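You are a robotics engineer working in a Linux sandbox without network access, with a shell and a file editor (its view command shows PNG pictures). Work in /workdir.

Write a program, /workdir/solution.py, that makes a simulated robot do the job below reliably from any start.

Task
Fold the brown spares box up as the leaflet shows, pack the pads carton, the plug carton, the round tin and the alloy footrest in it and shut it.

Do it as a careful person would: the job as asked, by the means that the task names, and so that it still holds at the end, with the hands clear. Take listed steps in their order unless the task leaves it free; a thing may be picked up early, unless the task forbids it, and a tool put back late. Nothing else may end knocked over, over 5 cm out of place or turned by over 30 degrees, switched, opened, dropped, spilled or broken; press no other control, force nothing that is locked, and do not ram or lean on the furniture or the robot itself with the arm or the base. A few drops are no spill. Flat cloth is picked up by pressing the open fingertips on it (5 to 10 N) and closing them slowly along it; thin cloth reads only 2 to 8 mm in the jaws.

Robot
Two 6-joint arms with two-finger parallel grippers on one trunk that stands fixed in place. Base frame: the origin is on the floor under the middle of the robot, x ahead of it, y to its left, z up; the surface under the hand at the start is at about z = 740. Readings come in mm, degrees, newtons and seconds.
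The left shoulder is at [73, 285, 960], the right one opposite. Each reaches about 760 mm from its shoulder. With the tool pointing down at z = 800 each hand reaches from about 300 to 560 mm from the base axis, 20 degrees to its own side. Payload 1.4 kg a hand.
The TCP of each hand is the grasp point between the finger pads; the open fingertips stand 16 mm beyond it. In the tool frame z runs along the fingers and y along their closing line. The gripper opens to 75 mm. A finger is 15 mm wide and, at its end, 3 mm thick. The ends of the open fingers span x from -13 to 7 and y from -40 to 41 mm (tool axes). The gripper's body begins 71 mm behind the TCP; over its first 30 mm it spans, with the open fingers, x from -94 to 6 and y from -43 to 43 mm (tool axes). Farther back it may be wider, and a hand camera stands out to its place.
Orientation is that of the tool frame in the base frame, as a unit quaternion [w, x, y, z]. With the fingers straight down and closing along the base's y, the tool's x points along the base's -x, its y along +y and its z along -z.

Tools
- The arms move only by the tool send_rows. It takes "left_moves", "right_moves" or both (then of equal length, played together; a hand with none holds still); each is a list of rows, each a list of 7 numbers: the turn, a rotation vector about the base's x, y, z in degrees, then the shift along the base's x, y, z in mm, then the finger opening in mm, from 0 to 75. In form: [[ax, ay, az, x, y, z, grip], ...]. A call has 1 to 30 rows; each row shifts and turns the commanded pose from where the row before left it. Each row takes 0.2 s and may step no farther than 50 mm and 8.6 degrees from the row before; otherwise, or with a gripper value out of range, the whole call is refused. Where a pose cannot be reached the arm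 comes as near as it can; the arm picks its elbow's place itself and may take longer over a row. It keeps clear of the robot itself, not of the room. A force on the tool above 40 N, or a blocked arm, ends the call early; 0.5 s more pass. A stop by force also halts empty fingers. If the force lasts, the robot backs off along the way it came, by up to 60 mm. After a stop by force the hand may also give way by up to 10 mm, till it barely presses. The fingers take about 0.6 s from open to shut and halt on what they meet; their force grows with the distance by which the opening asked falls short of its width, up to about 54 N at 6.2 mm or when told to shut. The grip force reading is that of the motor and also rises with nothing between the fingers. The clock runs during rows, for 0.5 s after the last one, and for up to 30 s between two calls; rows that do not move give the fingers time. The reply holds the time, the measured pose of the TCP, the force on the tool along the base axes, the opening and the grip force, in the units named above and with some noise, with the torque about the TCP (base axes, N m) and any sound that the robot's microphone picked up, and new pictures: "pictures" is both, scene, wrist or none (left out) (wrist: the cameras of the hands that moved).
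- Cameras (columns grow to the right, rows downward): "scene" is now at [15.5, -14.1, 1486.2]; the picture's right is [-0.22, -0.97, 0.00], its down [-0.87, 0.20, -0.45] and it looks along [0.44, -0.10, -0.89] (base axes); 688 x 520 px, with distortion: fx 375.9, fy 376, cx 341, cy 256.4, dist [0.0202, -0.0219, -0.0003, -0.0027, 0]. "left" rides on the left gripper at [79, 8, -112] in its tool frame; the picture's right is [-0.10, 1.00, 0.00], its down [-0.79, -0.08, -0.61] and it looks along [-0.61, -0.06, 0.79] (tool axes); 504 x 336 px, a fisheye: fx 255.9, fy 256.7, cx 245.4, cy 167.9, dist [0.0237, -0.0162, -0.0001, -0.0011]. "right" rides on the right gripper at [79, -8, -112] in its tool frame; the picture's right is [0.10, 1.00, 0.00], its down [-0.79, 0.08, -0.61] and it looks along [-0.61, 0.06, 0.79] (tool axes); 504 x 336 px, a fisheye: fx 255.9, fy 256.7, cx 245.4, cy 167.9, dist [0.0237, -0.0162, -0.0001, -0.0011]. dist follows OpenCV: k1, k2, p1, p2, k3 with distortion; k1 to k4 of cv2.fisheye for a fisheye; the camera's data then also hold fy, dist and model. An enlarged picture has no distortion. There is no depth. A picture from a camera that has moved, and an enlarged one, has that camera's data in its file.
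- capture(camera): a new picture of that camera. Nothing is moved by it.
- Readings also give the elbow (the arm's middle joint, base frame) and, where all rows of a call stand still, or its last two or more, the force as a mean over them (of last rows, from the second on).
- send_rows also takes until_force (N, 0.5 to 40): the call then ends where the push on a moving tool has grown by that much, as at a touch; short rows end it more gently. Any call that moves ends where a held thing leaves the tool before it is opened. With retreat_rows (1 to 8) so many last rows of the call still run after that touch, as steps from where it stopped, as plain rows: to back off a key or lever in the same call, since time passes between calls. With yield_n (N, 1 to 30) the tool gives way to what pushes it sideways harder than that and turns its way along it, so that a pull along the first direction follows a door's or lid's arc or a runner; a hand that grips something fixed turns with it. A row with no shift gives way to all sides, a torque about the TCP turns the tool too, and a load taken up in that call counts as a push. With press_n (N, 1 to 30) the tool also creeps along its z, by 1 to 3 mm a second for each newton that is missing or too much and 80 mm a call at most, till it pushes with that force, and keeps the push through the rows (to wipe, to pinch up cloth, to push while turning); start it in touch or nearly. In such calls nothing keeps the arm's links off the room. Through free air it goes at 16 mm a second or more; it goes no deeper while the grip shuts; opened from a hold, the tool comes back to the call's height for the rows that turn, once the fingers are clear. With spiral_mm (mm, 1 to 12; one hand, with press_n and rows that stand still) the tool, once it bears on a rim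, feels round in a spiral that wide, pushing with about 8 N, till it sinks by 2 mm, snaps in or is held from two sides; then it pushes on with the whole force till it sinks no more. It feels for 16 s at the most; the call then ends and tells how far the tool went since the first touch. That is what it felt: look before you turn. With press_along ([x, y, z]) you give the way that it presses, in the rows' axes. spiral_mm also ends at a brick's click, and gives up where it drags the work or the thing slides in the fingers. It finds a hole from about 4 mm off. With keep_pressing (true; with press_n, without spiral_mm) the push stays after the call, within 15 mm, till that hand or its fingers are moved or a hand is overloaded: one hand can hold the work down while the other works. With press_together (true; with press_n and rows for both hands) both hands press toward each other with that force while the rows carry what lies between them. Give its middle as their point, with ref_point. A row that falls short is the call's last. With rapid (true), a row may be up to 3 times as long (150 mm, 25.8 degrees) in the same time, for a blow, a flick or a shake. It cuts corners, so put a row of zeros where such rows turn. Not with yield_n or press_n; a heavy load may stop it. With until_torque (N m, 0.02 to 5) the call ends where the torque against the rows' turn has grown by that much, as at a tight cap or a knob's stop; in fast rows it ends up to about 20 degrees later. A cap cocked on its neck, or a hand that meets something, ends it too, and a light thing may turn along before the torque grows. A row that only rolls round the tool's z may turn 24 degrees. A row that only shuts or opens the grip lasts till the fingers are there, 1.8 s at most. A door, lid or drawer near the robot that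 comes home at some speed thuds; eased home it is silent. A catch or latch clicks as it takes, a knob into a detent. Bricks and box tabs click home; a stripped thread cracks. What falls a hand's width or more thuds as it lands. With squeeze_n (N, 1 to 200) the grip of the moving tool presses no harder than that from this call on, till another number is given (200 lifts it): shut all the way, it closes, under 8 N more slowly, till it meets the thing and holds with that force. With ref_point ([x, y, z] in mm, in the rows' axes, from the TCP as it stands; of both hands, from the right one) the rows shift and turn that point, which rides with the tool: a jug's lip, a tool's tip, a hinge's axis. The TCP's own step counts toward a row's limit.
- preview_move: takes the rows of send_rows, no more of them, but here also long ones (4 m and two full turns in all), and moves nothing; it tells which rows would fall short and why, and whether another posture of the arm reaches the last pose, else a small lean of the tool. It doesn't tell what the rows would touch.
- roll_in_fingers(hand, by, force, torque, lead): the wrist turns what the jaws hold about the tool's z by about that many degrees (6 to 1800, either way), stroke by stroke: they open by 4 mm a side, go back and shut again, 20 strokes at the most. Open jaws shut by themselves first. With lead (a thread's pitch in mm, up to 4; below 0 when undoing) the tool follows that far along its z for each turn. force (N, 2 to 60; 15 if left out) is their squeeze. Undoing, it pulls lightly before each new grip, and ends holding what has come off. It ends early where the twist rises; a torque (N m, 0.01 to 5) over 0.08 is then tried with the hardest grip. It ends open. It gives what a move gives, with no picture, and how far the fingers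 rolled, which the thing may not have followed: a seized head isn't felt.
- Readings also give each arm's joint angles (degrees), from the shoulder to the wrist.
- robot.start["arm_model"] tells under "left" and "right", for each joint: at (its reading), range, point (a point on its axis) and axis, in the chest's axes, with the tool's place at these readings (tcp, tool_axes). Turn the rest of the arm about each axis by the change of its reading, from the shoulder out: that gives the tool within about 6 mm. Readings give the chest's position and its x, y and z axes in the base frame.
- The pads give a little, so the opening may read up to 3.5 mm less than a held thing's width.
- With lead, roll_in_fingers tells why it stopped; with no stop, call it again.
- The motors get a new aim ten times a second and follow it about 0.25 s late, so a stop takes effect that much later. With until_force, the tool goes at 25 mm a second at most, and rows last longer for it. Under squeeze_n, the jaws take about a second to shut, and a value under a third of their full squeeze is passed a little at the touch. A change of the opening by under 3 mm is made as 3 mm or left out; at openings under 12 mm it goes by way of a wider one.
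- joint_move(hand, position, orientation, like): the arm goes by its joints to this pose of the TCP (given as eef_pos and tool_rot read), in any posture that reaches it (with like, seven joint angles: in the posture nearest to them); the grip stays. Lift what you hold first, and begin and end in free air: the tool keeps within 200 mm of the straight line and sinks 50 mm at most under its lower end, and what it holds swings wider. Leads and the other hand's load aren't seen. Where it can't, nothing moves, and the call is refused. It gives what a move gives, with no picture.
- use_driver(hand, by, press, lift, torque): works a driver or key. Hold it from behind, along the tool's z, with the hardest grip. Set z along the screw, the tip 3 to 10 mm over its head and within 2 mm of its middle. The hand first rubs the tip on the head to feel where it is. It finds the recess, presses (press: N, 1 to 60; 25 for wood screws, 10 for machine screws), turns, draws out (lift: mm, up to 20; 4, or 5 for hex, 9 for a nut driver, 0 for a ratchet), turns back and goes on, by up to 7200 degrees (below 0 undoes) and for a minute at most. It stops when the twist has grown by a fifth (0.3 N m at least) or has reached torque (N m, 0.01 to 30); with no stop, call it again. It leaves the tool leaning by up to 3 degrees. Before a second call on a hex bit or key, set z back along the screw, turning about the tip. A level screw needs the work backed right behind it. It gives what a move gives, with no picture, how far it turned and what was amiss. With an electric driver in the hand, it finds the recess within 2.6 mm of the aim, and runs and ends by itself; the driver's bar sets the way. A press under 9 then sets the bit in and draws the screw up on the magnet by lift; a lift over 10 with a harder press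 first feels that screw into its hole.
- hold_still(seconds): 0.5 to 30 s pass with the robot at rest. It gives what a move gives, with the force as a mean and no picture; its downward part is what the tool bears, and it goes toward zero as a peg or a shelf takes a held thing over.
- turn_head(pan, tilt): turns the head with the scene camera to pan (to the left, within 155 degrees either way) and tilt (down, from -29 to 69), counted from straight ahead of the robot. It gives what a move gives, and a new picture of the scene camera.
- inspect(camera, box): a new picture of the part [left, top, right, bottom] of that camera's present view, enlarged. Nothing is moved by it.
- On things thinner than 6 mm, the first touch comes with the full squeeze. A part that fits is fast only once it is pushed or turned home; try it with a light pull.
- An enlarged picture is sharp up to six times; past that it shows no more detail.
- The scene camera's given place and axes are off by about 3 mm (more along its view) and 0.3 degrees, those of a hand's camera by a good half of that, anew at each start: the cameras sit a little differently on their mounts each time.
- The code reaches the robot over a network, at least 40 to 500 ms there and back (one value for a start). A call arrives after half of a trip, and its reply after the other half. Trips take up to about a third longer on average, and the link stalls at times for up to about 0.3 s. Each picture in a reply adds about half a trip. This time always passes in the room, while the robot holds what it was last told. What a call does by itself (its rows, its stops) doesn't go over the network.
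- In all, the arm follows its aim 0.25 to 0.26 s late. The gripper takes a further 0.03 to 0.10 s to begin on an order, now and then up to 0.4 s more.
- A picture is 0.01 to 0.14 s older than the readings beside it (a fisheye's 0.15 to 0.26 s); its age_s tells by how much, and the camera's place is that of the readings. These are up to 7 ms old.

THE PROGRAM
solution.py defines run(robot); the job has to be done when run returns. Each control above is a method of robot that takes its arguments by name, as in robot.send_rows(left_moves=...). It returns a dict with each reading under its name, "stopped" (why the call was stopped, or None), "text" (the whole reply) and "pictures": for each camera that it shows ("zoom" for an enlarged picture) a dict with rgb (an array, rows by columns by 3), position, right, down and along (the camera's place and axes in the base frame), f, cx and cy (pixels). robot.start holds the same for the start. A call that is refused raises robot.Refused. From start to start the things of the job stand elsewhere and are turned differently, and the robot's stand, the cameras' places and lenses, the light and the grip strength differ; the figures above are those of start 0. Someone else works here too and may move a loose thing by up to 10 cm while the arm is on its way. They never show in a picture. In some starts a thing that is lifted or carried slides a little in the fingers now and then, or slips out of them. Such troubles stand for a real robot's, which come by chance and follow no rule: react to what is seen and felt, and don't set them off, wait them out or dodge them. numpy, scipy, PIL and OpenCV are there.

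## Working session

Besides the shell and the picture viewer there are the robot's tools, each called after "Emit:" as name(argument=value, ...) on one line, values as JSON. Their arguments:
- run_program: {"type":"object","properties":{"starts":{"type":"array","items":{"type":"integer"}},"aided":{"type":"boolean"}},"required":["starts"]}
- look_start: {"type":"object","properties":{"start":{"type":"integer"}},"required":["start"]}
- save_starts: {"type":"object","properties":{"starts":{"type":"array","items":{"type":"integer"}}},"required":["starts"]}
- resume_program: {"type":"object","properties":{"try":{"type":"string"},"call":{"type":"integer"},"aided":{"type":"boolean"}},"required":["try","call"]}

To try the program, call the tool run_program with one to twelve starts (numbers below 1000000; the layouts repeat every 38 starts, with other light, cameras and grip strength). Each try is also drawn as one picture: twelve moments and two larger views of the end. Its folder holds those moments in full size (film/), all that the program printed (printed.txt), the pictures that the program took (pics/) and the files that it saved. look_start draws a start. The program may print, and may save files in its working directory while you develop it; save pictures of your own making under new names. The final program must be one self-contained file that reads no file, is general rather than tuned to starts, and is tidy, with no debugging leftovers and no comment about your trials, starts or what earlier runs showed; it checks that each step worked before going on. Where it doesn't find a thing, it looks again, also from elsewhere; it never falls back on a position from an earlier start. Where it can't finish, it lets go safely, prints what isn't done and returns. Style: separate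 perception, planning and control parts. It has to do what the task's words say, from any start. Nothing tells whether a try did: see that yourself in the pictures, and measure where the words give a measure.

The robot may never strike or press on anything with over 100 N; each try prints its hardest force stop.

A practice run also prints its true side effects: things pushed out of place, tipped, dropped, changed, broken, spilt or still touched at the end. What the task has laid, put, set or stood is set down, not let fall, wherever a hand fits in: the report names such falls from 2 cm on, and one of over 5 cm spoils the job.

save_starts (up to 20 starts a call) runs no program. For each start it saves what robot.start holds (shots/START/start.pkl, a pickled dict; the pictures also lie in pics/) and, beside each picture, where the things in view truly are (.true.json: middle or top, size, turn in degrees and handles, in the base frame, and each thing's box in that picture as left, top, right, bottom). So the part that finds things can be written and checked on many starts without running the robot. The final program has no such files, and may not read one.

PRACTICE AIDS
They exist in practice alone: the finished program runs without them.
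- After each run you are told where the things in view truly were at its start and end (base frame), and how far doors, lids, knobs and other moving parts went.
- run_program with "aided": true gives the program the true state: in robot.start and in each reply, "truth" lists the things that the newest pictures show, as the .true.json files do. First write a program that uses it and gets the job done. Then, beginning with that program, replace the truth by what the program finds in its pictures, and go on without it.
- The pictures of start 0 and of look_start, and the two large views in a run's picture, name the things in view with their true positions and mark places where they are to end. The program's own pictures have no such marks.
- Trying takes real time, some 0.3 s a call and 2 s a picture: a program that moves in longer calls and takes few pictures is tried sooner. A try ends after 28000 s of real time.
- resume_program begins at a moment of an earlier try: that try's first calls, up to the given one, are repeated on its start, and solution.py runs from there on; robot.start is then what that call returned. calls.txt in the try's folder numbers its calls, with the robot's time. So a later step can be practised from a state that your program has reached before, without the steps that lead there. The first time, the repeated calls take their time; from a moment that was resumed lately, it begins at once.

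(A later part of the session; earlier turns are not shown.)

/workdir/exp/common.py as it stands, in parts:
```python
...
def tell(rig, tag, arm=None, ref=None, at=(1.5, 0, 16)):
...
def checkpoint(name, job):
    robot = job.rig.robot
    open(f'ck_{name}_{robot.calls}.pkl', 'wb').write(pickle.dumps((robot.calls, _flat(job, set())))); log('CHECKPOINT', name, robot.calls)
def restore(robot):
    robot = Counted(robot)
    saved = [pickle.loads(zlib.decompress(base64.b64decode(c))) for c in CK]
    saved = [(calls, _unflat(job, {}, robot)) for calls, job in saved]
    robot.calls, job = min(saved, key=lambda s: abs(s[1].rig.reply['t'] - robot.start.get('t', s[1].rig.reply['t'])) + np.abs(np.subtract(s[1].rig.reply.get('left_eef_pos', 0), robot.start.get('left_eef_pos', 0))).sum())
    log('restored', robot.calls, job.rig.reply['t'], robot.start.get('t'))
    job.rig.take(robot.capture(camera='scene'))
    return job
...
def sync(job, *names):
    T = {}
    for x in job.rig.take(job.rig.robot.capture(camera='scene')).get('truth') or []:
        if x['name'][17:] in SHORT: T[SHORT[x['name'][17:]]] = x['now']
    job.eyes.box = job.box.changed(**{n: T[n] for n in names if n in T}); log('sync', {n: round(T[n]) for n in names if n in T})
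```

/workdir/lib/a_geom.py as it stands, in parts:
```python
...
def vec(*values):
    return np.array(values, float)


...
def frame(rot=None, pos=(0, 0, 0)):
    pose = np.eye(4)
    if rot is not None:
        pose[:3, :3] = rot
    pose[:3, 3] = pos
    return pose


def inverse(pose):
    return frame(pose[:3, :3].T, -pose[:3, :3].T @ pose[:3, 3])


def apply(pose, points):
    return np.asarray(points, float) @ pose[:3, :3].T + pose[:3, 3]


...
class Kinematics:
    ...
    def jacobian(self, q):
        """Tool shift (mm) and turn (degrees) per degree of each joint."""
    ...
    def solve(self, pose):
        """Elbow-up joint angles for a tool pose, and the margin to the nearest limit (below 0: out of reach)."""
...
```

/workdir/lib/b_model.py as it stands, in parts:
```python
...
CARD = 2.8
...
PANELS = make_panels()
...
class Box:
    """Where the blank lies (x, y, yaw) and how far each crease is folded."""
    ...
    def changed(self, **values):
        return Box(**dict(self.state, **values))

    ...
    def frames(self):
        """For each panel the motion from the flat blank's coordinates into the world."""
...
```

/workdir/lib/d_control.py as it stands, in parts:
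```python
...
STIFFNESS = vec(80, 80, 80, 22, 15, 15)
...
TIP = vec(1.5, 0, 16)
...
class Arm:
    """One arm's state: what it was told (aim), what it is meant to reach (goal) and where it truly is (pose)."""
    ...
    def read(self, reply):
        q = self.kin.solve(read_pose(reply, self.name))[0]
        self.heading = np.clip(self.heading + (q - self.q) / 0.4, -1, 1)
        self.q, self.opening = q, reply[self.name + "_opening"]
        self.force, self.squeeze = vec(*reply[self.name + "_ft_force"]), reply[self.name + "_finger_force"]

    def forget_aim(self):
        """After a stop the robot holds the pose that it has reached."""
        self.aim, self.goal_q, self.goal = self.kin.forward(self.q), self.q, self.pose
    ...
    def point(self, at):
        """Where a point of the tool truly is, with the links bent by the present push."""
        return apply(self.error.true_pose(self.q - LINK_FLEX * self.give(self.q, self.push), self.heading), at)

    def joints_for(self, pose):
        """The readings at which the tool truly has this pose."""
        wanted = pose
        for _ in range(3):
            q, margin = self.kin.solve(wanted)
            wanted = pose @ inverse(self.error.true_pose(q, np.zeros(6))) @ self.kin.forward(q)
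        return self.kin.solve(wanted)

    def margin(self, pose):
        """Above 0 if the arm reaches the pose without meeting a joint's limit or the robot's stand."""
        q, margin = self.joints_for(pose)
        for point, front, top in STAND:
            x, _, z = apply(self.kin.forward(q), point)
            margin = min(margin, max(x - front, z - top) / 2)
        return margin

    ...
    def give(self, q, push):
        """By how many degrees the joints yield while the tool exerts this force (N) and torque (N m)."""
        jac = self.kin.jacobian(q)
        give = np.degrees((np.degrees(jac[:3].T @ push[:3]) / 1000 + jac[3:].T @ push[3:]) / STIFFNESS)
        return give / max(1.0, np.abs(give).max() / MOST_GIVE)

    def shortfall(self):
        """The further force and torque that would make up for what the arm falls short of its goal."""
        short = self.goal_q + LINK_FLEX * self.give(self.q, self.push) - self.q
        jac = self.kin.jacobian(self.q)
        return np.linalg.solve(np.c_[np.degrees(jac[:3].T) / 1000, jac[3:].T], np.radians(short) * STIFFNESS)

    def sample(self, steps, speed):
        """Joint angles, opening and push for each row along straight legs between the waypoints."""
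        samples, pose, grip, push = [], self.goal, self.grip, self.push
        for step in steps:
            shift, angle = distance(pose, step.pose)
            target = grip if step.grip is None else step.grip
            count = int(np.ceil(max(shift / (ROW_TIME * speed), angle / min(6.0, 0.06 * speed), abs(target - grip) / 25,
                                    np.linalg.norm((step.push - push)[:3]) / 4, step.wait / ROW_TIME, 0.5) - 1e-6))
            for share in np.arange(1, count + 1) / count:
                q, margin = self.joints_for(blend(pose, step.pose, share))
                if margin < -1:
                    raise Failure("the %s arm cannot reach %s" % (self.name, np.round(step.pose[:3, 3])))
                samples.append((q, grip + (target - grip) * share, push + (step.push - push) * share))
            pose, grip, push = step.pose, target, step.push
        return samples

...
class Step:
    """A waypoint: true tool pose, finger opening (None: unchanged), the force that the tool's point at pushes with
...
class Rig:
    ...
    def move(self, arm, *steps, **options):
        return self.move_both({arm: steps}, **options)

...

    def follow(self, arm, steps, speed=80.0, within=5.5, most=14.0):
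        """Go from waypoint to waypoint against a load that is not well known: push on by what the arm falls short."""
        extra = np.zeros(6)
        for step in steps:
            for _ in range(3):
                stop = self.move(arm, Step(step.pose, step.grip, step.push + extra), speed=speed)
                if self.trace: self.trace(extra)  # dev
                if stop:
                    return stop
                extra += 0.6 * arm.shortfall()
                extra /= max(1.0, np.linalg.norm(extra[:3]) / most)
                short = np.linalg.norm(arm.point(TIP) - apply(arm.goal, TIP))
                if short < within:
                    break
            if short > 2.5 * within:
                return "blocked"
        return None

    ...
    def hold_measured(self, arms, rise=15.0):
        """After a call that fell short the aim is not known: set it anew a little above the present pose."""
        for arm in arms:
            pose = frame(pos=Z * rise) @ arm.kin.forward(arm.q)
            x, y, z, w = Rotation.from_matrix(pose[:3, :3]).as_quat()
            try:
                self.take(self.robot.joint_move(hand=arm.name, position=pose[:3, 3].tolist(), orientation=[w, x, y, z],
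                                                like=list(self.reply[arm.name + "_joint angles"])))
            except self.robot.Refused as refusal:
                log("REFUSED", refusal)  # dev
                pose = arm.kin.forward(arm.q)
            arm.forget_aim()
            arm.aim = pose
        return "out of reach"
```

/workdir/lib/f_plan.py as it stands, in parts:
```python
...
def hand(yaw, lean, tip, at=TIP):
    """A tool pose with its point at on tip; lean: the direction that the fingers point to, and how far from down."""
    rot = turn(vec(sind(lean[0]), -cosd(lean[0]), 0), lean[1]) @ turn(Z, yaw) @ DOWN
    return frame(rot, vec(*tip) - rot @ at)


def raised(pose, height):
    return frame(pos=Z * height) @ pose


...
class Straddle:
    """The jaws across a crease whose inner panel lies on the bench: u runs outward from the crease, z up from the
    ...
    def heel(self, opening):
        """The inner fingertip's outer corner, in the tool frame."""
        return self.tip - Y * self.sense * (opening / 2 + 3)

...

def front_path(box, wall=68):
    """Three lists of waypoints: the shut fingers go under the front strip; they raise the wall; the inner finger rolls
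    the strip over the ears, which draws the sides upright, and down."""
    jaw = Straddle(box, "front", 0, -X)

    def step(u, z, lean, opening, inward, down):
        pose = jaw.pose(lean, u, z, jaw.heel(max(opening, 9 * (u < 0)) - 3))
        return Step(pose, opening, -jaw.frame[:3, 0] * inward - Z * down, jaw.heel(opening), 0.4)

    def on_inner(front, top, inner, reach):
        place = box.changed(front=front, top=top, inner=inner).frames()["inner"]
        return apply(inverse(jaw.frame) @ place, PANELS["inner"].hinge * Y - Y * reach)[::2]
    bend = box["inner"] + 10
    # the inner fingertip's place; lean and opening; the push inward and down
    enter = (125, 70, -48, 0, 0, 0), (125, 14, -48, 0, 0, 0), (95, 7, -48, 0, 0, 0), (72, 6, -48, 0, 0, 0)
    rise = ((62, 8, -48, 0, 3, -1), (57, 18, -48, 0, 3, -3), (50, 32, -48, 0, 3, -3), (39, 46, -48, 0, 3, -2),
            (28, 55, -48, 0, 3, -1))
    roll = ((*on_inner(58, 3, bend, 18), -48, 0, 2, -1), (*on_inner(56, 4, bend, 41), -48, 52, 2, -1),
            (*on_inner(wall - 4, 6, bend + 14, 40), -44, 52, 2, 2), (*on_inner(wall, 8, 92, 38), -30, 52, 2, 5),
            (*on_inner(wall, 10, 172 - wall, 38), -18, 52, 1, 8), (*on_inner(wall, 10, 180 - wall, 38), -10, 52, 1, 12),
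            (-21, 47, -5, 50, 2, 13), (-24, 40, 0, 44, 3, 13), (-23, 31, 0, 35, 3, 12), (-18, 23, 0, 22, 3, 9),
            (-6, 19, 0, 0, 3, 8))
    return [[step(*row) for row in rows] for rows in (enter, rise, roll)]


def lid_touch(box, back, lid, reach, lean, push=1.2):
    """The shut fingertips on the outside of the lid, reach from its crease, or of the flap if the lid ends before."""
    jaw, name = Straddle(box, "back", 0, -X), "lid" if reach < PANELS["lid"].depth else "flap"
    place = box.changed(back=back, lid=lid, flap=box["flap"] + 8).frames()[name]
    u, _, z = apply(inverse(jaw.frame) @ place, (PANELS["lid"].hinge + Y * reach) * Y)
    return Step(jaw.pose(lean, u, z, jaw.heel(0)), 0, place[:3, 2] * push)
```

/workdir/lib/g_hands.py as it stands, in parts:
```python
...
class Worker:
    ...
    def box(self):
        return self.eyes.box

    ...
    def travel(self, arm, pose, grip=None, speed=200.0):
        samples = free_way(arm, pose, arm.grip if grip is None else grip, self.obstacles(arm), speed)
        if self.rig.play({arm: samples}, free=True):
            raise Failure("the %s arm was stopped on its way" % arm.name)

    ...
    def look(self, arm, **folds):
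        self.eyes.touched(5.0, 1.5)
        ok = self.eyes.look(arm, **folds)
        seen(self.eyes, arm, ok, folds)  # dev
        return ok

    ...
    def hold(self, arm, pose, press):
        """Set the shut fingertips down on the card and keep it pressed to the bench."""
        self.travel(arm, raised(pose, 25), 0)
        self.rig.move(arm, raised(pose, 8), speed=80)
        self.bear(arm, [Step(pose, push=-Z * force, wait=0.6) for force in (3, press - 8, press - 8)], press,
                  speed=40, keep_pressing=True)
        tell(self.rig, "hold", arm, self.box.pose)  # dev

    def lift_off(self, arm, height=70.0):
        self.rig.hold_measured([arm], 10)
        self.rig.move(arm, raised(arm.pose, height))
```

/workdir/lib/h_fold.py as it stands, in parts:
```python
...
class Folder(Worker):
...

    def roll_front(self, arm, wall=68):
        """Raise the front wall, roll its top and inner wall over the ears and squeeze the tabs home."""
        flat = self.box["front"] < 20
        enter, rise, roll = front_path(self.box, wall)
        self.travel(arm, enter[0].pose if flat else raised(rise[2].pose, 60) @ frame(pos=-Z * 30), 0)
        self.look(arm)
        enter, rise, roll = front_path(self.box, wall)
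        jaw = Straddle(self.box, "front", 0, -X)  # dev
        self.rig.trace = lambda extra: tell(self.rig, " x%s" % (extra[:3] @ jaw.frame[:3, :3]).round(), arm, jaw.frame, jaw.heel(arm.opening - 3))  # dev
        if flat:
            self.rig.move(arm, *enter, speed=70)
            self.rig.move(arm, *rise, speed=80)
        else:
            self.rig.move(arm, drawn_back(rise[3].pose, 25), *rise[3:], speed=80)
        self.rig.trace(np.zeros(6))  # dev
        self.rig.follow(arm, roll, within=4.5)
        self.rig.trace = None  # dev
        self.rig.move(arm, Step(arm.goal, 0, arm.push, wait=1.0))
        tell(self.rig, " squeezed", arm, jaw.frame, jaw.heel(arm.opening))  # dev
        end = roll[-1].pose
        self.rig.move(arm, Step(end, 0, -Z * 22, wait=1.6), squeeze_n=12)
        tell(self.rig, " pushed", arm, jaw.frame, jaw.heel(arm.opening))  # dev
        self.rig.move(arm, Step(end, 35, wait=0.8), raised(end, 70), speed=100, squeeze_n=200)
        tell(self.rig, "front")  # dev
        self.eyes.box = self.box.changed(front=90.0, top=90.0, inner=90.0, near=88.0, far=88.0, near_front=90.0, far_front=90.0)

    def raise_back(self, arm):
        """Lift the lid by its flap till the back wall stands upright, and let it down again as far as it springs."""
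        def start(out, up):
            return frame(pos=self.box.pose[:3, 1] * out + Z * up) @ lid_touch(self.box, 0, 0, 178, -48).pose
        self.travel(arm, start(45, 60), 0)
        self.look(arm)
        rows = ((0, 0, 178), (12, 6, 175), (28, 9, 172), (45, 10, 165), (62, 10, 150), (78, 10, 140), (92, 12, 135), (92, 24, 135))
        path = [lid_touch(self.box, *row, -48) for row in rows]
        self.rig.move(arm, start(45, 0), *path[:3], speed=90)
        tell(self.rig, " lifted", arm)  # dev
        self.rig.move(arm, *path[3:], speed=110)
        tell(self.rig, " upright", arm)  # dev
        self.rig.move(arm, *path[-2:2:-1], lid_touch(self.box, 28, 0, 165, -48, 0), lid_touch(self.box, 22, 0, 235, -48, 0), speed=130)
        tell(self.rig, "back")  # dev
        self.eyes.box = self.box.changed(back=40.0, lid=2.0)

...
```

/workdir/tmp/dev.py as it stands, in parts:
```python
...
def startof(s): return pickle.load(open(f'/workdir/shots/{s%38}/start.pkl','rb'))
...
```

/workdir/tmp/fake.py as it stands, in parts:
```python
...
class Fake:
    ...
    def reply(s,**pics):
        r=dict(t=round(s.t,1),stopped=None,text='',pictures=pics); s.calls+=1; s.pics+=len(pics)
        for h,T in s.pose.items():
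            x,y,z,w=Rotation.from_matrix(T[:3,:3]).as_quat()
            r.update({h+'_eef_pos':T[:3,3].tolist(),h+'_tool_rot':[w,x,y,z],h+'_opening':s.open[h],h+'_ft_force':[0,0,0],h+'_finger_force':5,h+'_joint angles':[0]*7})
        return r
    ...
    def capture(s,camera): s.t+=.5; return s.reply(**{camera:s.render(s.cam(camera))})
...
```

```bash
cd /workdir && cat tmp/build.sh tmp/s.sh tmp/c.sh tmp/pics.py tmp/fake.py tmp/dev.py tmp/lay.py; ls runs | tail -30; ls runs/049_start23
```

```text
#!/bin/bash
# usage: build.sh experiment.py [checkpoint.pkl ...]
cd /workdir; cat lib/[a-k]_*.py exp/common.py $1 > solution.py
shift
if [ -n "$1" ]; then python3 -c "
import base64,zlib,sys
print('CK =',repr([base64.b64encode(zlib.compress(open(f,'rb').read())).decode() for f in sys.argv[1:]]))" "$@" >> solution.py; fi
python3 -m py_compile solution.py
#!/bin/bash
# s.sh RUN [grep -v pattern]: compact log of every start of a run
for d in /workdir/runs/$(printf %03d $1)_*; do echo "== $(basename $d)"; grep -v "${2:-^zzz}" $d/log.txt | sed -E 's/ lag [0-9]+\/[0-9]+//; s/ miss \[[^]]*\]//; s/ 74[12] / /; s/ +/ /g; s/\[ /[/g; s/\.0\b//g; s/-0\b/0/g; s/ \| *$//' | cut -c1-210; done
#!/bin/bash
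# c.sh RUNDIR from to [grep -v]: compact slice of one log
grep -v "${4:-^zzz}" /workdir/runs/$1/log.txt | sed -n "/$2/,/$3/p" | sed -E 's/ lag [0-9]+\/[0-9]+//; s/ miss \[[^]]*\]//; s/ 74[12] / /; s/ +/ /g; s/\[ /[/g; s/\.0\b//g; s/-0\b/0/g; s/ \| *$//; s/ rot \[[^]]*\]//' | cut -c1-170
import sys,glob; sys.path.insert(0,'/workdir/tmp')
from mont import mont
import cv2,numpy as np
run=glob.glob(f'/workdir/runs/{int(sys.argv[1].split("_")[0]):03d}_*{sys.argv[1].partition("_")[2]}')[0]; pat=sys.argv[2].split(','); cols=int(sys.argv[3]) if len(sys.argv)>3 else 3; w=int(sys.argv[4]) if len(sys.argv)>4 else 440
fs=sorted({f for p in pat for f in glob.glob(f'{run}/pics/*{p}*.png')})
ims=[]
for f in fs:
    i=cv2.imread(f); i=(255*(i/255.)**0.8).astype(np.uint8); ims.append(cv2.resize(i,None,fx=w/i.shape[1],fy=w/i.shape[1],interpolation=cv2.INTER_AREA))
mont(ims,cols,'/workdir/tmp/o.png',labels=[f.split('/')[-1][:-4] for f in fs]); print(len(fs))
"""dry run of solution.py against an ideal robot that shows a drawn flat blank: catches plain bugs and reach failures"""
import sys,pickle,os,numpy as np,cv2
sys.path.insert(0,'/workdir/tmp')
os.makedirs('/tmp/dry',exist_ok=True); os.chdir('/tmp/dry')
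S={}; exec(compile(open('/workdir/solution.py').read(),'solution.py','exec'),S)
import json
from scipy.spatial.transform import Rotation
class Fake:
    class Refused(Exception): pass
    def __init__(s,n,box=None):
        s.start=pickle.load(open(f'/workdir/shots/{n}/start.pkl','rb'))
        T=[t for t in json.load(open(f'/workdir/shots/{n}/pics/000_scene.true.json'))['things'] if t['name']=='brown spares box'][0]
        s.box=box or S['Box'](*T['centre'][:2],T['yaw']); s.t=0; s.calls=0; s.pics=0
        s.pose={h:S['read_pose'](s.start,h) for h in ('left','right')}; s.open={h:75. for h in s.pose}
        s.mount={h:S['inverse'](s.pose[h])@S['View'](s.start['pictures'][h]).given for h in s.pose}
        s.scene=dict(s.start['pictures']['scene'])
    def reply(s,**pics):
        r=dict(t=round(s.t,1),stopped=None,text='',pictures=pics); s.calls+=1; s.pics+=len(pics)
        for h,T in s.pose.items():
            x,y,z,w=Rotation.from_matrix(T[:3,:3]).as_quat()
            r.update({h+'_eef_pos':T[:3,3].tolist(),h+'_tool_rot':[w,x,y,z],h+'_opening':s.open[h],h+'_ft_force':[0,0,0],h+'_finger_force':5,h+'_joint angles':[0]*7})
        return r
    def render(s,c):
        c=dict(c); c['rgb']=np.full(c['rgb'].shape,60,np.uint8); v=S['View'](c); fr=s.box.frames()
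        for n,p in S['PANELS'].items():
            o=p.outline; pts=np.concatenate([np.linspace(a,b,8) for a,b in zip(o,np.roll(o,-1,0))])
            uv=v.project(S['apply'](fr[n],np.c_[pts,np.full(len(pts),2.8)]))
            cv2.fillPoly(c['rgb'],[np.round(np.clip(uv,-4e3,4e3)*8).astype(np.int32)],(170,135,95),cv2.LINE_8,3)
        return c
    def cam(s,camera):
        if camera=='scene': return s.scene
        T=s.pose[camera]@s.mount[camera]
        return dict(s.start['pictures'][camera],position=T[:3,3],right=T[:3,0],down=T[:3,1],along=T[:3,2])
    def capture(s,camera): s.t+=.5; return s.reply(**{camera:s.render(s.cam(camera))})
    def turn_head(s,pan,tilt):
        R=S['turn'](S['Z'],pan)@S['turn'](S['Y'],tilt); s.scene.update(right=-R[:,1],down=-R[:,2],along=R[:,0]); return s.capture('scene')
    def inspect(s,camera,box):
        c=dict(s.cam(camera)); k=min(688/(box[2]-box[0]),516/(box[3]-box[1])); s.t+=.5
        c.update(f=c['f']*k,cx=344-k*((box[0]+box[2])/2-c['cx']),cy=258-k*((box[1]+box[3])/2-c['cy']),rgb=np.zeros((516,688,3)))
        for x in ('fy','dist','model'): c.pop(x)
        return s.reply(zoom=s.render(c))
    def send_rows(s,left_moves=None,right_moves=None,**k):
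        s.sq=k.get('squeeze_n',getattr(s,'sq',200))
        for h,rows in (('left',left_moves),('right',right_moves)):
            if not rows: continue
            assert len(rows)<=30; n=len(rows)
            for r in rows:
                assert np.linalg.norm(r[:3])<=8.6 and np.linalg.norm(r[3:6])<=50 and 0<=r[6]<=75,r
                s.pose[h]=S['frame'](S['turn'](r[:3])@s.pose[h][:3,:3],s.pose[h][:3,3]+r[3:6]); s.open[h]=r[6]+(20 if s.sq<20 and 0<r[6]<55 and s.calls%3==0 else 0)
        s.t+=.2*n+.8; return s.reply()
    def joint_move(s,hand,position,orientation,like=None):
        w,x,y,z=orientation; s.pose[hand]=S['frame'](Rotation.from_quat([x,y,z,w]).as_matrix(),position); s.t+=1.5; return s.reply()
    def hold_still(s,seconds): s.t+=seconds; return s.reply()
def stub(s,a,**k):
    s.box=s.box.changed(**{n:min(hi,(75 if n not in ("inner","flap","top") else 42)) for n,(lo,hi) in k.items()}); return True
if __name__=='__main__':
    f=Fake(int(sys.argv[1]))
    if S.get("CK"):
        j=S["restore"](f); f.box=j.box; f.pose={a.name:a.aim for a in j.rig.arms}
    S["Eyes"].look=stub; S["seen"]=lambda *a: None
    S['FRICTION_LAG'][:]=0; S['STIFFNESS'][:]=1e5
    S['run'](f); print('dry run ended: t',round(f.t),'calls',f.calls,'pics',f.pics)
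import sys,glob,json,pickle,os
sys.path.insert(0,'/workdir/tmp')
from mont import mont
for f in sorted(glob.glob('/workdir/lib/[a-f]_*.py')): exec(compile(open(f).read(),f,'exec'))
def loadview(base):
    c=json.load(open(base+'.json')); c['rgb']=cv2.imread(base+'.png')[...,::-1].copy(); return View(c)
def startof(s): return pickle.load(open(f'/workdir/shots/{s%38}/start.pkl','rb'))
def truthof(s):
    T={}
    for c in ('scene','left','right'):
        for t in json.load(open(f'/workdir/shots/{s%38}/pics/000_{c}.true.json'))['things']: T[t['name']]=t
    return T
def draw(view,box,cam=None,fit=None,k=1.0,col=(0,255,0)):
    im=cv2.resize(view.rgb[...,::-1].copy(),None,fx=k,fy=k,interpolation=cv2.INTER_CUBIC)
    fr=box.frames()
    for n,p in PANELS.items():
        o=p.outline; pts=np.concatenate([np.linspace(a,b,8) for a,b in zip(o,np.roll(o,-1,0))])
        uv=(view.project(apply(fr[n],np.c_[pts,np.full(len(pts),CARD)]),cam)+0.5)*k-0.5
        cv2.polylines(im,[np.round(np.clip(uv,-5e3,5e3)*8).astype(np.int32)],True,col,1,cv2.LINE_AA,3)
    if fit is not None and fit.count:
        for p,g in zip(fit.pixels,fit.good): cv2.circle(im,tuple(int(x) for x in (p+0.5)*k),1,(255,255,0) if g else (0,0,255),-1)
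    return im
from dev import *
for s in map(int,sys.argv[1:]):
    T=truthof(s); print(s,' '.join('%s(%d,%d,%d)'%(n.split()[0][:5],*T[n]['centre'][:2],T[n].get('yaw',0)) for n in ('brown spares box','pads carton','plug carton','round tin','alloy footrest') if n in T))
034_start15
034_start23
035_start15
035_start23
035_start29
035_start35
036_start23
037_start23
038_start23
039_start15
039_start23
039_start29
040_start29
041_start29
042_start29
043_start29
044_start29
045_start29
046_start29
047_start15
047_start23
047_start29
048_start15
049_start15
049_start19
049_start23
049_start29
049_start35
049_start37
050_start23
calls.txt
ck_ears_229.pkl
ck_front_257.pkl
ck_inner_179.pkl
ck_placed_33.pkl
ck_sides_143.pkl
film
film.png
joints.txt
log.txt
pics
printed.txt
solution.py
stops.txt
```

```bash
cd /workdir && tmp/c.sh 049_start23 "CHECKPOINT placed" "CHECKPOINT ears" | head -150; echo; tmp/s.sh 50 | head -80
```

```text
CHECKPOINT placed 33
 look l True n 158 sup 1.00 box 378 112 3.2 
[94.1] shut l g 59.4 gF 16 tip [-6 0 2] off [5 0 -1] F [3 -1 22] | (387 114 3 0) 
[97.8] lever 42 52 l g 31.5 gF 0 tip [4 0 3] off [-1 0 -7] F [-2 0 14] | far=10 
[104.3] far | (383 114 3 0) 
 look l True n 146 sup 0.98 box 377 111 2.6 far 4(10)
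[113.7] shut l g 57.5 gF 16 tip [-5 -2 2] off [5 -2 -1] F [0 -1 22] | (386 114 3 0) 
[117.4] lever 42 52 l g 48.5 gF 14 tip [2 -1 2] off [3 -1 -2] F [-3 -1 18] | far=57 
[124] far | (381 115 2 0) far=24 
 look l True n 139 sup 0.93 box 373 112 1.8 far 6(24)
[133.8] shut l g 50.2 gF 11 tip [0 -4 2] off [7 -4 -1] F [2 0 19] | (384 115 2 0) far=26 
[137.7] lever 48 51 l g 41.4 gF 14 tip [8 -2 3] off [8 -2 -3] F [-4 0 18] | (389 116 1 0) far=84 
[144.3] far | (386 117 1 0) far=42 
 look l True n 135 sup 0.96 box 377 113 0.7 far 32(42)
[154] shut l g 41.2 gF 4 tip [-2 -3 3] off [4 -3 0] F [0 1 12] | (389 117 1 0) far=48 
[156.9] pinch l g 2.5 gF 25 tip [4 -3 3] off [9 -3 0] F [6 -2 13] | far=91 
[161.5] bent 58 l g 4.4 gF 58 tip [-2 -8 4] off [3 -8 2] F [8 -5 17] | (385 114 743 -2 1) far=140 far_back=-12 far_front=-12 
[168.3] far | (376 116 -2 0) far=76 far_back=0 far_front=0 
 look l True n 105 sup 0.85 box 368 115 -1.8 far 71(76)
[178.5] drag [[4, -2, 0]] | (397 112 -1 0) 
[181.3] dragged
 look l True n 129 sup 0.98 box 390 111 0.8 
 look l True n 147 sup 1.00 box 391 111 0.8 
[193.3] shut l g 56.7 gF 15 tip [-5 -2 4] off [5 -2 1] F [-6 -2 20] | (392 112 -1 0) 
[196.7] lever 40 52 l g 31.7 gF 0 tip [1 -1 1] off [-4 -1 -8] F [-3 1 16] | near=5 
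[203.2] near | (394 113 -1 0) 
 look l True n 148 sup 0.99 box 388 114 0.9 near 4(5)
[213.2] shut l g 58.8 gF 15 tip [-8 -3 4] off [3 -3 1] F [-5 -2 19] | (390 113 -1 0) 
[216.8] lever 42 52 l g 32.3 gF 0 tip [-3 -1 2] off [-8 -1 -8] F [-3 0 16] | near=7 
[223.3] near
 look l True n 150 sup 0.99 box 386 114 -1.1 near 6(7)
[232.7] shut l g 58 gF 14 tip [-7 -2 4] off [4 -2 1] F [-4 -3 20] | (387 113 -1 0) 
[236.8] lever 42 52 l g 47.9 gF 16 tip [-1 -1 2] off [0 -1 -2] F [-4 0 16] | near=46 
[243.3] near | (392 113 -1 0) near=17 
 look l True n 146 sup 1.00 box 386 114 0.8 near 17(17)
[253] shut l g 54.6 gF 15 tip [-5 -3 4] off [5 -3 1] F [-6 -2 20] | (386 113 -1 0) 
[257.2] lever 42 49 l g 46.6 gF 16 tip [-2 -2 1] off [0 -2 -2] F [-4 0 18] | near=65 
[263.6] near | (390 114 -1 0) near=32 
 look l True n 128 sup 0.91 box 386 114 0.6 near 21(32)
[273] shut l g 47.9 gF 6 tip [-6 -5 4] off [1 -4 1] F [-5 -2 19] | (384 114 -1 0) near=38 
[276.6] lever 42 48 l g 31.5 gF 0 tip [-6 -3 1] off [-9 -3 -7] F [-1 0 16] | near=99 far=74 
[283] near | near=49 
 look l True n 129 sup 0.95 box 382 115 0.7 near 43(49)
 look l True n 179 sup 0.97 box 380 112 0.8 
[295.3] shut l g 38 gF 0 tip [-4 -4 4] off [5 -4 1] F [-5 1 12] | (380 113 -1 0) 
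[298.1] pinch l g 2.1 gF 42 tip [1 -3 4] off [5 -3 1] F [-5 -1 13] | near=91 
[302.8] bent 48 l g 4.4 gF 54 tip [-10 -7 3] off [-5 -7 0] F [-9 2 18] | (387 114 -3 1) near=130 
[309.1] near | (391 114 -1 0) near=70 
 look l True n 156 sup 0.95 box 387 111 -1.7 near 64(70)
[319.1] hold r g 0 gF 45 tip [-17 -106 -2] off [-7 4 -4] F [-2 -6 23]
[324.1] over l g 0 gF 43 tip [-31 -2 30] off [3 -2 2] F [-2 -2 11] | near=139 near_front=-5 near_back=-4 
[326.3] pressed l g 0 gF 42 tip [-34 -3 27] off [4 -3 3] F [-6 -1 17] | near=145 near_front=-17 near_back=-18 
[330.2] near | near=82 near_front=-6 near_back=-6 
[338.6] over l g 0 gF 43 tip [-30 4 31] off [4 4 2] F [-5 2 7] | far=137 far_front=-2 
[341.1] pressed l g 0 gF 43 tip [-33 3 28] off [0 0 0] F [3 -1 5] | far=143 far_back=-15 far_front=-15 STOP row 8 (left hand): blocked (hand on something outside) 
[344.9] far | far=82 far_front=-2 far_back=-2 near_back=0 
CHECKPOINT sides 143
[361.3] drag [[-11, 15, 0]] | (379 147 -1 0) near_back=-6 
[363.5] drag [[-1, -1, 0]] | (371 163 -1 0) 
[366.3] dragged
 look l True n 98 sup 0.84 box 363 163 -1.6 
 look l True n 122 sup 0.95 box 363 159 -1.5 
[380] shut l g 56.7 gF 15 tip [-10 2 2] off [1 2 -1] F [1 -3 22] | (370 159 -1 0) 
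[383.6] lever 42 50 l g 46.8 gF 16 tip [-3 2 0] off [-1 2 -4] F [-2 2 20] | inner=43 top=5 
[390.1] inner | (370 164 -2 0) inner=19 far=80 top=0 
 look l True n 133 sup 0.99 box 365 162 -1.4 inner 12(19)
[399.5] shut l g 54.6 gF 16 tip [-9 5 2] off [2 5 -1] F [0 -2 21] | (370 160 -2 0) 
[403.7] lever 48 48 l g 39.5 gF 14 tip [0 3 2] off [0 3 -4] F [0 6 21] | inner=78 far=71 
[410.5] inner | (370 165 -2 0) inner=40 far=69 
 look l True n 102 sup 0.84 box 368 163 -1.9 inner 37(40)
[420.2] shut l g 39.7 gF 1 tip [-8 5 3] off [-1 5 0] F [-3 1 12] | (370 162 -2 0) inner=45 top=3 
[423] pinch l g 2.3 gF 58 tip [-3 5 3] off [1 5 0] F [5 -4 14] | inner=84 top=7 
[426.2] bent 0 l g 2.3 gF 58 tip [-3 5 3] off [2 5 0] F [2 -1 17]
[431.6] inner | (369 167 -2 0) inner=47 top=0 
 look l True n 128 sup 1.00 box 365 162 -2.3 inner 47(47)
sync {'top': 1, 'inner': 47}
CHECKPOINT inner 179
[445.5] drag [[9, -6, 0]] | (373 45 -5 0) inner=46 
[447.7] drag [[-1, 1, 0]] | (380 40 -5 0) 
[450.5] dragged
 look l True n 117 sup 0.78 box 374 37 -4.6 
[464.2] drag [[-2, 4, 0], [-3, 1, 0]] | (381 5 1 0) far=0 
[467.1] dragged
 look l True n 177 sup 0.89 box 375 2 0.6 
[478.9] hold r g 0 gF 45 tip [-13 -106 -1] off [-3 -1 -3] F [1 -4 23] | near_back=0 
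 stance (-1, 0) 18
 look l True n 80 sup 0.99 box 375 1 0.8 
[488.2] got near_back l g 2.1 gF 58 tip [-90 121 32] off [0 2 -2] F [-1 3 3] | near_back=12 near=84 far_back=0 
[495.3] turned near_back l g 2.1 gF 58 tip [-75 50 34] off [3 -1 -1] F [3 -3 -2] | near_back=150 near=83 far=69 
[500.7] left near_back | near_back=79 
 stance (1, 14) 29
 look l True n 153 sup 0.77 box 375 6 1 
[510.1] got far_back l g 2.1 gF 58 tip [92 118 32] off [-2 -2 -2] F [-3 0 1] | far_back=12 far=83 near=0 near_back=0 
[517] turned far_back l g 2.1 gF 58 tip [76 51 34] off [-2 -1 -1] F [-8 4 0] | (381 7 1 0) far_back=150 near=82 near_back=79 
[522.6] left far_back | far_back=79 far=82 
[535.1] hold l g 0 gF 44 tip [-11 110 2] off [-1 -2 -1] F [-1 6 24] | far_front=0 near_front=0 
 stance (1, 14) 32
 look r True n 154 sup 0.72 box 372 5 1.3 
[544.5] got far_front r g 2.1 gF 58 tip [88 -119 29] off [-3 1 -5] F [2 0 3] | far_front=11 far=83 
[551.4] turned far_front r g 2.1 gF 59 tip [76 -52 33] off [-2 0 -2] F [-10 -6 -1] | (379 6 743 0 1) far_front=149 
[556.9] left far_front | (379 6 0 0) far_front=76 
 stance (-1, -14) 22
 look r True n 124 sup 0.91 box 372 5 0.8 
[566] got near_front r g 2.1 gF 58 tip [-88 -121 30] off [1 -2 -4] F [-1 -2 3] | near_front=12 near=84 far=0 far_front=0 
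[573.1] turned near_front r g 2.1 gF 58 tip [-75 -47 30] off [3 4 -5] F [5 7 -1] | (380 4 1 0) near_front=150 
[578.4] left near_front | near_front=79 near=82 far_front=76 
CHECKPOINT ears 229

== 050_start23
restored 229 581.4 581.4
[591.9] hold l g 0 gF 44 tip [-25 41 2] off [-4 -1 -1] rot [-1 1 0] F [0 4 23] | (380 4 1 0) near_back=79 inner=46 near=82 far_back=72 far=82 near_front=79 far_front=76 
 look r True n 70 sup 0.89 box 370 3 0.3 
[600.8] x[0 0 0] r g 0 gF 45 tip [26 -1 61] off [-2 -1 6] rot [0 0 0] F [4 -4 -2] | inner=52 top=3 front=60 near_front=82 near=80 far_front=81 far=78 
[602.1] x[0 0 0] r g 0 gF 44 tip [22 1 75] off [-3 1 6] rot [0 0 0] F [0 -2 -3] | inner=54 front=57 
[603.5] x[0 -3 -2] r g 0 gF 44 tip [22 1 75] off [-3 1 6] rot [0 0 0] F [0 -1 -3]
[605.2] x[0 -7 -5] r g 0 gF 45 tip [22 1 75] off [-3 1 6] rot [0 0 0] F [4 -1 -1]
[607] x[0 -10 -7] r g 51.9 gF 0 tip [18 6 93] off [0 7 4] rot [1 -2 0] F [2 1 0] | inner=60 top=4 front=50 far_front=79 near_front=80 
[608.5] x[0 -10 -8] r g 51.9 gF 0 tip [18 6 92] off [0 6 3] rot [1 -2 0] F [4 0 0]
[609.8] x[-1 -10 -8] r g 51.9 gF 0 tip [18 4 93] off [0 4 3] rot [1 -1 0] F [3 -2 1]
[611.7] x[-1 -11 -8] r g 51.9 gF 0 tip [-4 3 78] off [-1 3 -5] rot [-1 0 -1] F [2 -2 2] | inner=84 top=9 front=52 
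[613.3] x[2 -7 -6] r g 51.9 gF 0 tip [-4 1 78] off [-1 1 -5] rot [-1 0 -1] F [1 0 1]
[615.1] x[5 -3 -5] r g 52.1 gF 1 tip [-11 -7 63] off [4 -7 -4] rot [0 2 0] F [-3 -3 8] | inner=102 top=10 near_front=90 far_front=94 
[616.5] x[4 -6 -4] r g 52.1 gF 1 tip [-12 -7 62] off [3 -7 -4] rot [0 2 0] F [-2 -4 8]
[617.9] x[3 -10 -4] r g 52.1 gF 1 tip [-15 -7 62] off [0 -7 -5] rot [0 2 0] F [0 -2 8] | front=56 near_front=95 far_front=99 
[619.8] x[3 -12 -3] r g 52.3 gF 2 tip [-23 -7 58] off [-6 -7 1] rot [1 2 -1] F [-3 -2 11] | front=63 near_front=106 near=82 far_front=110 far=81 
[621.2] x[4 -10 -3] r g 52.3 gF 2 tip [-22 -6 58] off [-5 -6 1] rot [1 2 -1] F [-2 -1 13]
[622.7] x[5 -8 -4] r g 52.3 gF 3 tip [-20 -6 58] off [-3 -6 0] rot [1 2 -1] F [-3 -1 14] | front=62 near_front=104 far_front=109 
[624.4] x[6 -7 -4] r g 52.3 gF 2 tip [-18 -5 52] off [-1 -5 0] rot [0 1 0] F [-2 0 18] | inner=110 front=60 near_front=106 near=90 far_front=112 far_back=71 far=90 
[625.8] x[8 -10 -6] r g 52.3 gF 2 tip [-17 -5 51] off [-1 -5 -1] rot [0 1 0] F [-2 1 19] | near_front=105 far_front=110 
[627.2] x[8 -10 -6] r g 52.3 gF 3 tip [-17 -5 51] off [-1 -5 -1] rot [0 1 0] F [0 2 19]
[628.8] x[8 -10 -6] r g 49.4 gF 1 tip [-19 -5 51] off [2 -5 4] rot [0 1 0] F [-4 -3 21] | near_front=102 far_front=108 
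[630.2] x[7 -9 -8] r g 49.4 gF 1 tip [-19 -5 51] off [1 -5 4] rot [0 1 0] F [-3 -2 21]
[631.5] x[7 -8 -9] r g 49.4 gF 1 tip [-20 -5 51] off [1 -5 4] rot [0 1 0] F [-3 -3 24]
[633.1] x[6 -8 -10] r g 44.1 gF 0 tip [-21 -5 50] off [3 -5 10] rot [-1 2 0] F [-2 -4 26] | inner=111 top=9 
[634.5] x[6 -8 -9] r g 44.1 gF 0 tip [-22 -5 50] off [2 -5 10] rot [-1 2 0] F [0 -2 26] | near_front=103 
[635.9] x[6 -9 -9] r g 44.1 gF 0 tip [-22 -5 50] off [2 -5 10] rot [-1 2 0] F [2 -3 25] | far_front=110 
[638.3] squeezed r g 0 gF 45 tip [-13 -4 50] off [-9 -4 10] rot [1 1 0] F [1 0 25] | front=58 near_front=92 far_front=97 
[641] pushed r g 0 gF 45 tip [-9 -8 44] off [-6 -8 25] rot [1 2 0] F [-2 -1 36]
[644.3] front | inner=66 near=82 front=33 near_front=80 far_front=80 far=85 top=0 
sync {'top': 2, 'inner': 66, 'front': 33, 'near': 82, 'far': 85, 'near_front': 80, 'far_front': 79}
 look r True n 66 sup 0.99 box 372 5 0.8 
[652.6] x[0 0 0] r g 0 gF 42 tip [24 4 61] off [-4 4 6] rot [1 -1 0] F [4 -3 -2] | inner=86 top=4 front=52 far_front=83 
[654] x[0 0 0] r g 0 gF 42 tip [15 2 70] off [-4 2 5] rot [1 0 0] F [1 -2 -4] | inner=82 front=54 near_front=81 near=81 
[655.4] x[1 -3 -1] r g 0 gF 42 tip [15 2 70] off [-4 2 5] rot [1 0 0] F [5 -1 -3]
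[656.8] x[1 -5 -1] r g 0 gF 42 tip [16 2 70] off [-3 2 4] rot [1 0 0] F [3 -1 -2]
[658.5] x[2 -8 -2] r g 52.3 gF 0 tip [4 2 86] off [0 2 5] rot [1 0 0] F [1 0 6] | inner=102 top=6 front=21 far_front=79 near_front=80 
[659.9] x[1 -8 -3] r g 52.3 gF 0 tip [4 1 84] off [0 1 3] rot [1 0 0] F [2 -1 6] | front=19 
[661.5] x[1 -6 -4] r g 52.3 gF 0 tip [4 1 62] off [6 1 -10] rot [-2 -1 0] F [-4 -3 5] | inner=118 far=82 front=0 
[662.8] x[1 -3 -3] r g 52.3 gF 0 tip [4 1 62] off [6 1 -10] rot [-2 -1 0] F [-4 -4 4]
[664.3] x[2 -2 -1] r g 52.3 gF 0 tip [3 1 62] off [5 1 -9] rot [-2 0 -1] F [-2 -4 2] | inner=119 
[666.1] x[2 0 0] r g 52.3 gF 0 tip [-1 -10 58] off [5 -10 -10] rot [-1 2 1] F [1 -3 0] | inner=110 front=7 top=4 
[667.5] x[2 -3 2] r g 52.3 gF 0 tip [-2 -9 62] off [4 -9 -6] rot [-1 2 1] F [2 -2 -2] | inner=107 front=11 
[668.9] x[3 -6 1] r g 52.3 gF 0 tip [-4 -8 64] off [3 -8 -4] rot [-1 2 0] F [4 -2 -2] | front=14 
[670.7] x[3 -9 1] r g 52.5 gF 1 tip [-2 -8 44] off [7 -8 -10] rot [-1 2 -2] F [-6 -5 3] | inner=104 front=5 
[672] x[2 -6 2] r g 52.5 gF 0 tip [-4 -8 47] off [6 -8 -7] rot [-1 3 -2] F [-6 -5 3] | front=8 
[673.4] x[2 -7 3] r g 52.5 gF 1 tip [-4 -8 48] off [5 -7 -6] rot [-1 2 -1] F [-7 -5 2]
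[676] squeezed r g 8.4 gF 35 tip [28 -9 40] off [17 -9 -8] rot [-4 2 -1] F [-1 -6 4] | inner=114 top=3 front=0 
[679] pushed r g 0 gF 0 tip [7 -10 4] off [0 0 0] rot [0 0 0] F [1 -1 1] | inner=154 top=26 STOP row 9 (right hand): F 40 N 
[681.9] front | inner=85 near=78 front=17 top=10 far=78 
sync {'top': 10, 'inner': 84, 'front': 17, 'near': 78, 'far': 78, 'near_front': 80, 'far_front': 79}
```

View /workdir/runs/049_start23/film.png

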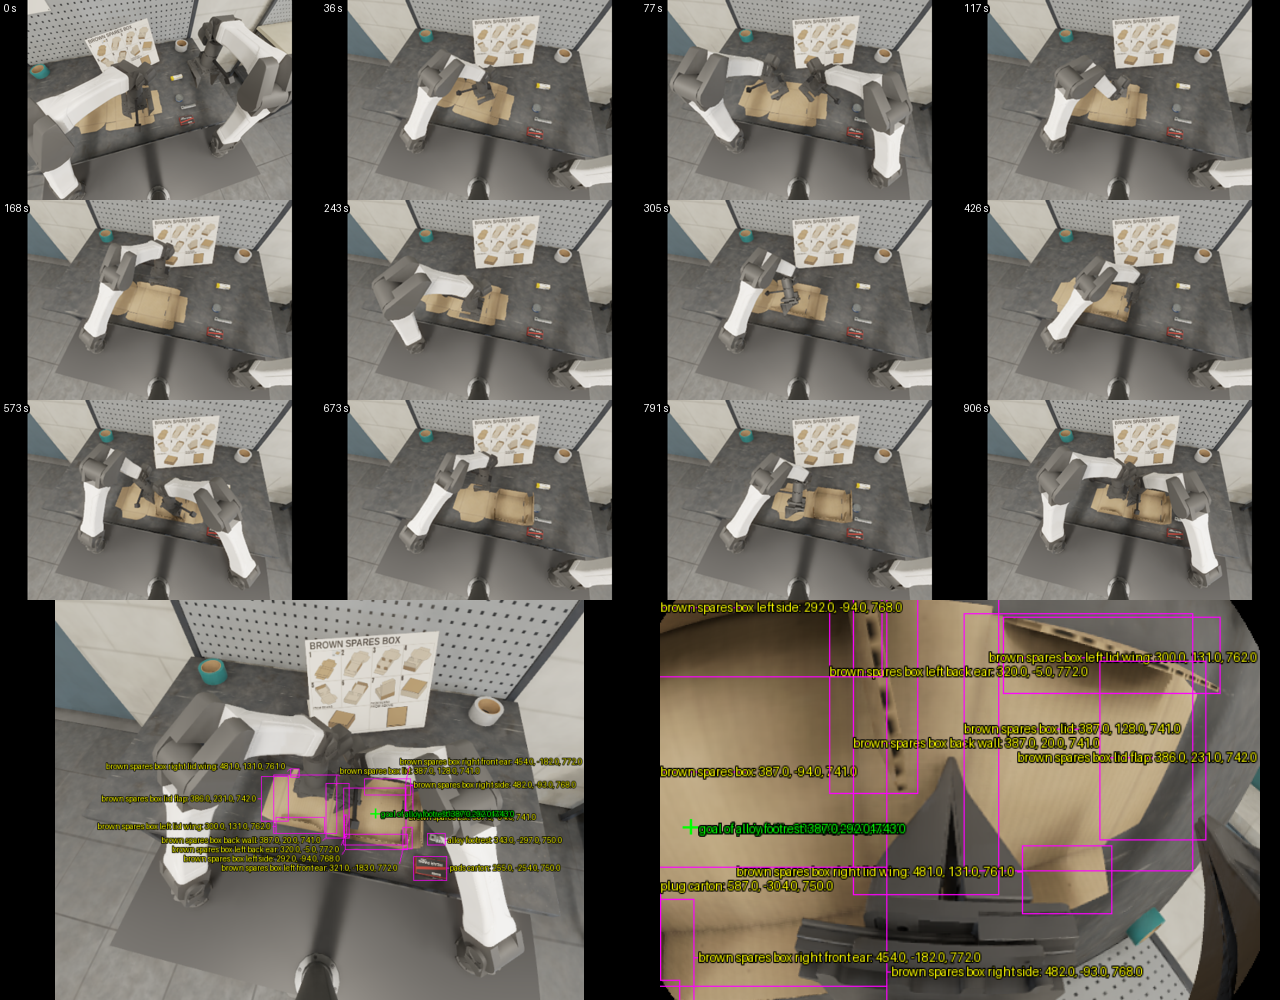

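```bash
cd /workdir && python3 - <<'EOF'
import re
p='lib/d_control.py'; s=open(p).read()
s=s.replace('''        self.force, self.squeeze = vec(*reply[self.name + "_ft_force"]), reply[self.name + "_finger_force"]
''','''        self.force, self.squeeze = vec(*reply[self.name + "_ft_force"]), reply[self.name + "_finger_force"]
        if self.name + "_joint angles" in reply:
            self.posture = list(reply[self.name + "_joint angles"])
''')
s=s.replace('''like=list(self.reply[arm.name + "_joint angles"])))''','''like=arm.posture))''')
a=s.index('    def shortfall(self):'); b=s.index('    def sample(self, steps, speed):')
s=s[:a]+'''    def shortfall(self, play=2.0):
        """By how far the fingertips fall short of their goal, and the further push that would make up for it."""
        short = apply(self.goal, TIP) - self.point(TIP)
        lever = self.goal[:3, :3] @ TIP
        jac = self.kin.jacobian(self.q)
        swing = np.degrees(jac[:3]) + np.cross(jac[3:].T, lever).T
        force = np.linalg.solve(swing / STIFFNESS @ swing.T / 1000, short - np.clip(short, -play, play))
        return np.linalg.norm(short), np.r_[force, np.cross(lever, force) / 1000]

'''+s[b:]
a=s.index('    def follow(self'); b=s.index('    trace = None')
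s=s[:a]+'''    def follow(self, arm, steps, speed=80.0, within=5.5, most=8.0):
        """Go from waypoint to waypoint against a load that is not well known: push on by what the arm falls short."""
        extra = np.zeros(6)
        for step in steps:
            for _ in range(2):
                stop = self.move(arm, Step(step.pose, step.grip, step.push + extra, wait=step.wait), speed=speed)
                if self.trace: self.trace(extra)  # dev
                if stop:
                    return stop
                short, push = arm.shortfall()
                extra = 0.8 * extra + 0.8 * push
                extra /= max(1.0, np.linalg.norm(extra[:3]) / most)
                if short < within:
                    break
            if short > 3 * within:
                return "blocked"
        return None

'''+s[b:]
open(p,'w').write(s)

p='lib/f_plan.py'; s=open(p).read()
a=s.index('def front_path'); b=s.index('def lid_touch')
s=s[:a]+'''def front_path(box):
    """Three lists of waypoints: the shut fingers go under the front strip; they raise the wall; the outer finger backs
    the wall while the inner one rolls the strip over the ears and down."""
    jaw = Straddle(box, "front", 0, -X)

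    def step(u, z, lean, opening, inward, down):
        pose = jaw.pose(lean, u, z, jaw.heel(max(opening, 9 * (u < 0)) - 3))
        return Step(pose, opening, -jaw.frame[:3, 0] * inward - Z * down, jaw.heel(opening), 0.4)

    def on_inner(front, top, inner, reach):
        place = box.changed(front=front, top=top, inner=inner).frames()["inner"]
        return apply(inverse(jaw.frame) @ place, PANELS["inner"].hinge * Y - Y * reach)[::2]
    bend = box["inner"] + 8
    # the inner fingertip's place; lean and opening; the push inward and down
    enter = (125, 70, -48, 0, 0, 0), (125, 14, -48, 0, 0, 0), (95, 7, -48, 0, 0, 0), (72, 6, -48, 0, 0, 0)
    rise = ((62, 8, -48, 0, 3, -1), (57, 18, -48, 0, 3, -3), (50, 32, -48, 0, 3, -3), (39, 45, -48, 0, 3, -2),
            (28, 53, -48, 0, 3, 0), (*on_inner(62, 3, bend, 12), -48, 0, 3, 0))
    roll = ((*on_inner(68, 4, bend + 2, 24), -50, 36, 3, 1), (*on_inner(82, 7, bend + 10, 26), -42, 38, 5, 2),
            (*on_inner(90, 15, 70, 28), -32, 36, 7, 4), (*on_inner(90, 28, 72, 30), -20, 36, 7, 6),
            (*on_inner(90, 40, 75, 32), -8, 36, 7, 8), (*on_inner(90, 52, 78, 34), -2, 33, 6, 9),
            (*on_inner(90, 65, 80, 36), 0, 29, 5, 10), (*on_inner(90, 76, 82, 38), 0, 22, 4, 10),
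            (*on_inner(90, 85, 85, 39), 0, 16, 3, 10), (*on_inner(90, 90, 90, 40), 0, 0, 2, 10))
    return [[step(*row) for row in rows] for rows in (enter, rise, roll)]


'''+s[b:]
open(p,'w').write(s)

p='lib/h_fold.py'; s=open(p).read()
a=s.index('    def roll_front'); b=s.index('    def raise_back')
s=s[:a]+'''    def roll_front(self, arm):
        """Raise the front wall, roll its top and inner wall over the ears and squeeze the tabs home."""
        self.travel(arm, front_path(self.box)[0][0].pose, 0)
        self.look(arm)
        enter, rise, roll = front_path(self.box)
        jaw = Straddle(self.box, "front", 0, -X)  # dev
        self.rig.trace = lambda extra: tell(self.rig, " x%s" % (extra[:3] @ jaw.frame[:3, :3]).round(), arm, jaw.frame, jaw.heel(arm.opening - 3))  # dev
        self.rig.move(arm, *enter, speed=70)
        self.rig.move(arm, *rise, speed=80)
        self.rig.trace(np.zeros(6))  # dev
        self.rig.follow(arm, roll, within=4.5)
        self.rig.trace = None  # dev
        self.rig.move(arm, Step(arm.goal, 0, arm.push, wait=1.0))
        tell(self.rig, " squeezed", arm, jaw.frame, jaw.heel(arm.opening))  # dev
        self.rig.robot.capture(camera="left"); self.rig.robot.capture(camera="right")  # dev
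        end = roll[-1].pose
        self.rig.move(arm, Step(end, 0, -Z * 25, wait=1.6), squeeze_n=12)
        tell(self.rig, " pushed", arm, jaw.frame, jaw.heel(arm.opening))  # dev
        self.rig.move(arm, Step(end, 20, wait=0.8), squeeze_n=200)
        tell(self.rig, " opened", arm, jaw.frame, jaw.heel(arm.opening))  # dev
        self.rig.move(arm, raised(end, 70), speed=100)
        tell(self.rig, "front")  # dev
        self.eyes.box = self.box.changed(front=90.0, top=90.0, inner=90.0, near=88.0, far=88.0, near_front=90.0, far_front=90.0)

'''+s[b:]
open(p,'w').write(s)
EOF
cat > exp/e17.py <<'EOF'
def run(robot):
    job = restore(robot)
    L, R = job.left, job.right
    for a in (L, R): a.posture = list(robot.start[a.name + '_joint angles'])
    job.travel(R, front_path(job.box)[0][0].pose, 0); job.hold(L, job.box.pose @ hand(0, (-90, 20), (-20, 42, CARD)), 20)
    job.roll_front(R); sync(job, 'top', 'inner', 'front', 'near', 'far', 'near_front', 'far_front')
    job.lift_off(L); checkpoint('front', job)
EOF
tmp/build.sh exp/e17.py runs/049_start23/ck_ears_229.pkl && python3 - <<'EOF'
import sys; sys.path.insert(0,'/workdir/tmp')
from dev import *
st=startof(23); A=Arm('right',st)
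b=Box(372,5,0.8,inner=47)
jaw=Straddle(b,'front',0,-X)
np.set_printoptions(precision=1,suppress=True)
for l in front_path(b):
    for s in l:
        P=inverse(jaw.frame)@s.pose; g=s.grip
        print(apply(P,jaw.tip-Y*jaw.sense*g/2)[::2], apply(P,jaw.tip+Y*jaw.sense*g/2)[::2], g, round(A.margin(s.pose)))
# shortfall check
q=A.joints_for(s.pose)[0]; jac=A.kin.jacobian(q); lever=s.pose[:3,:3]@TIP
swing=np.degrees(jac[:3])+np.cross(jac[3:].T,lever).T
print(swing/STIFFNESS@swing.T/1000)
f=vec(0,0,1.); print(jac[:3]@A.give(q,np.r_[f,np.cross(lever,f)/1000]))
EOF
```

```text
[126.   68.9] [126.   68.9] 0 41
[126.   12.9] [126.   12.9] 0 41
[96.   5.9] [96.   5.9] 0 40
[73.   4.9] [73.   4.9] 0 40
[63.   6.9] [63.   6.9] 0 40
[58.  16.9] [58.  16.9] 0 40
[51.  30.9] [51.  30.9] 0 40
[40.  43.9] [40.  43.9] 0 40
[29.  51.9] [29.  51.9] 0 40
[24.  64.3] [24.  64.3] 0 40
[ 8.9 75.4] [32.1 47.8] 36 38
[-14.1  72.3] [14.1 46.9] 38 47
[-28.2  64. ] [ 2.3 44.9] 36 50
[-31.5  56.1] [ 2.3 43.8] 36 50
[-32.4  47.2] [ 3.2 42.2] 36 45
[-30.7  37.8] [ 2.3 36.6] 33 41
[-26.4  28.6] [ 2.6 28.6] 29 41
[-20.5  21.4] [ 1.5 21.4] 22 42
[-13.3  16.9] [ 2.7 16.9] 16 43
[-2.1 14.5] [-2.1 14.5] 0 44
[[5.2 0.6 1. ]
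 [0.6 4.5 1. ]
 [1.  1.  2.1]]
[0.9 0.9 2.1]
```

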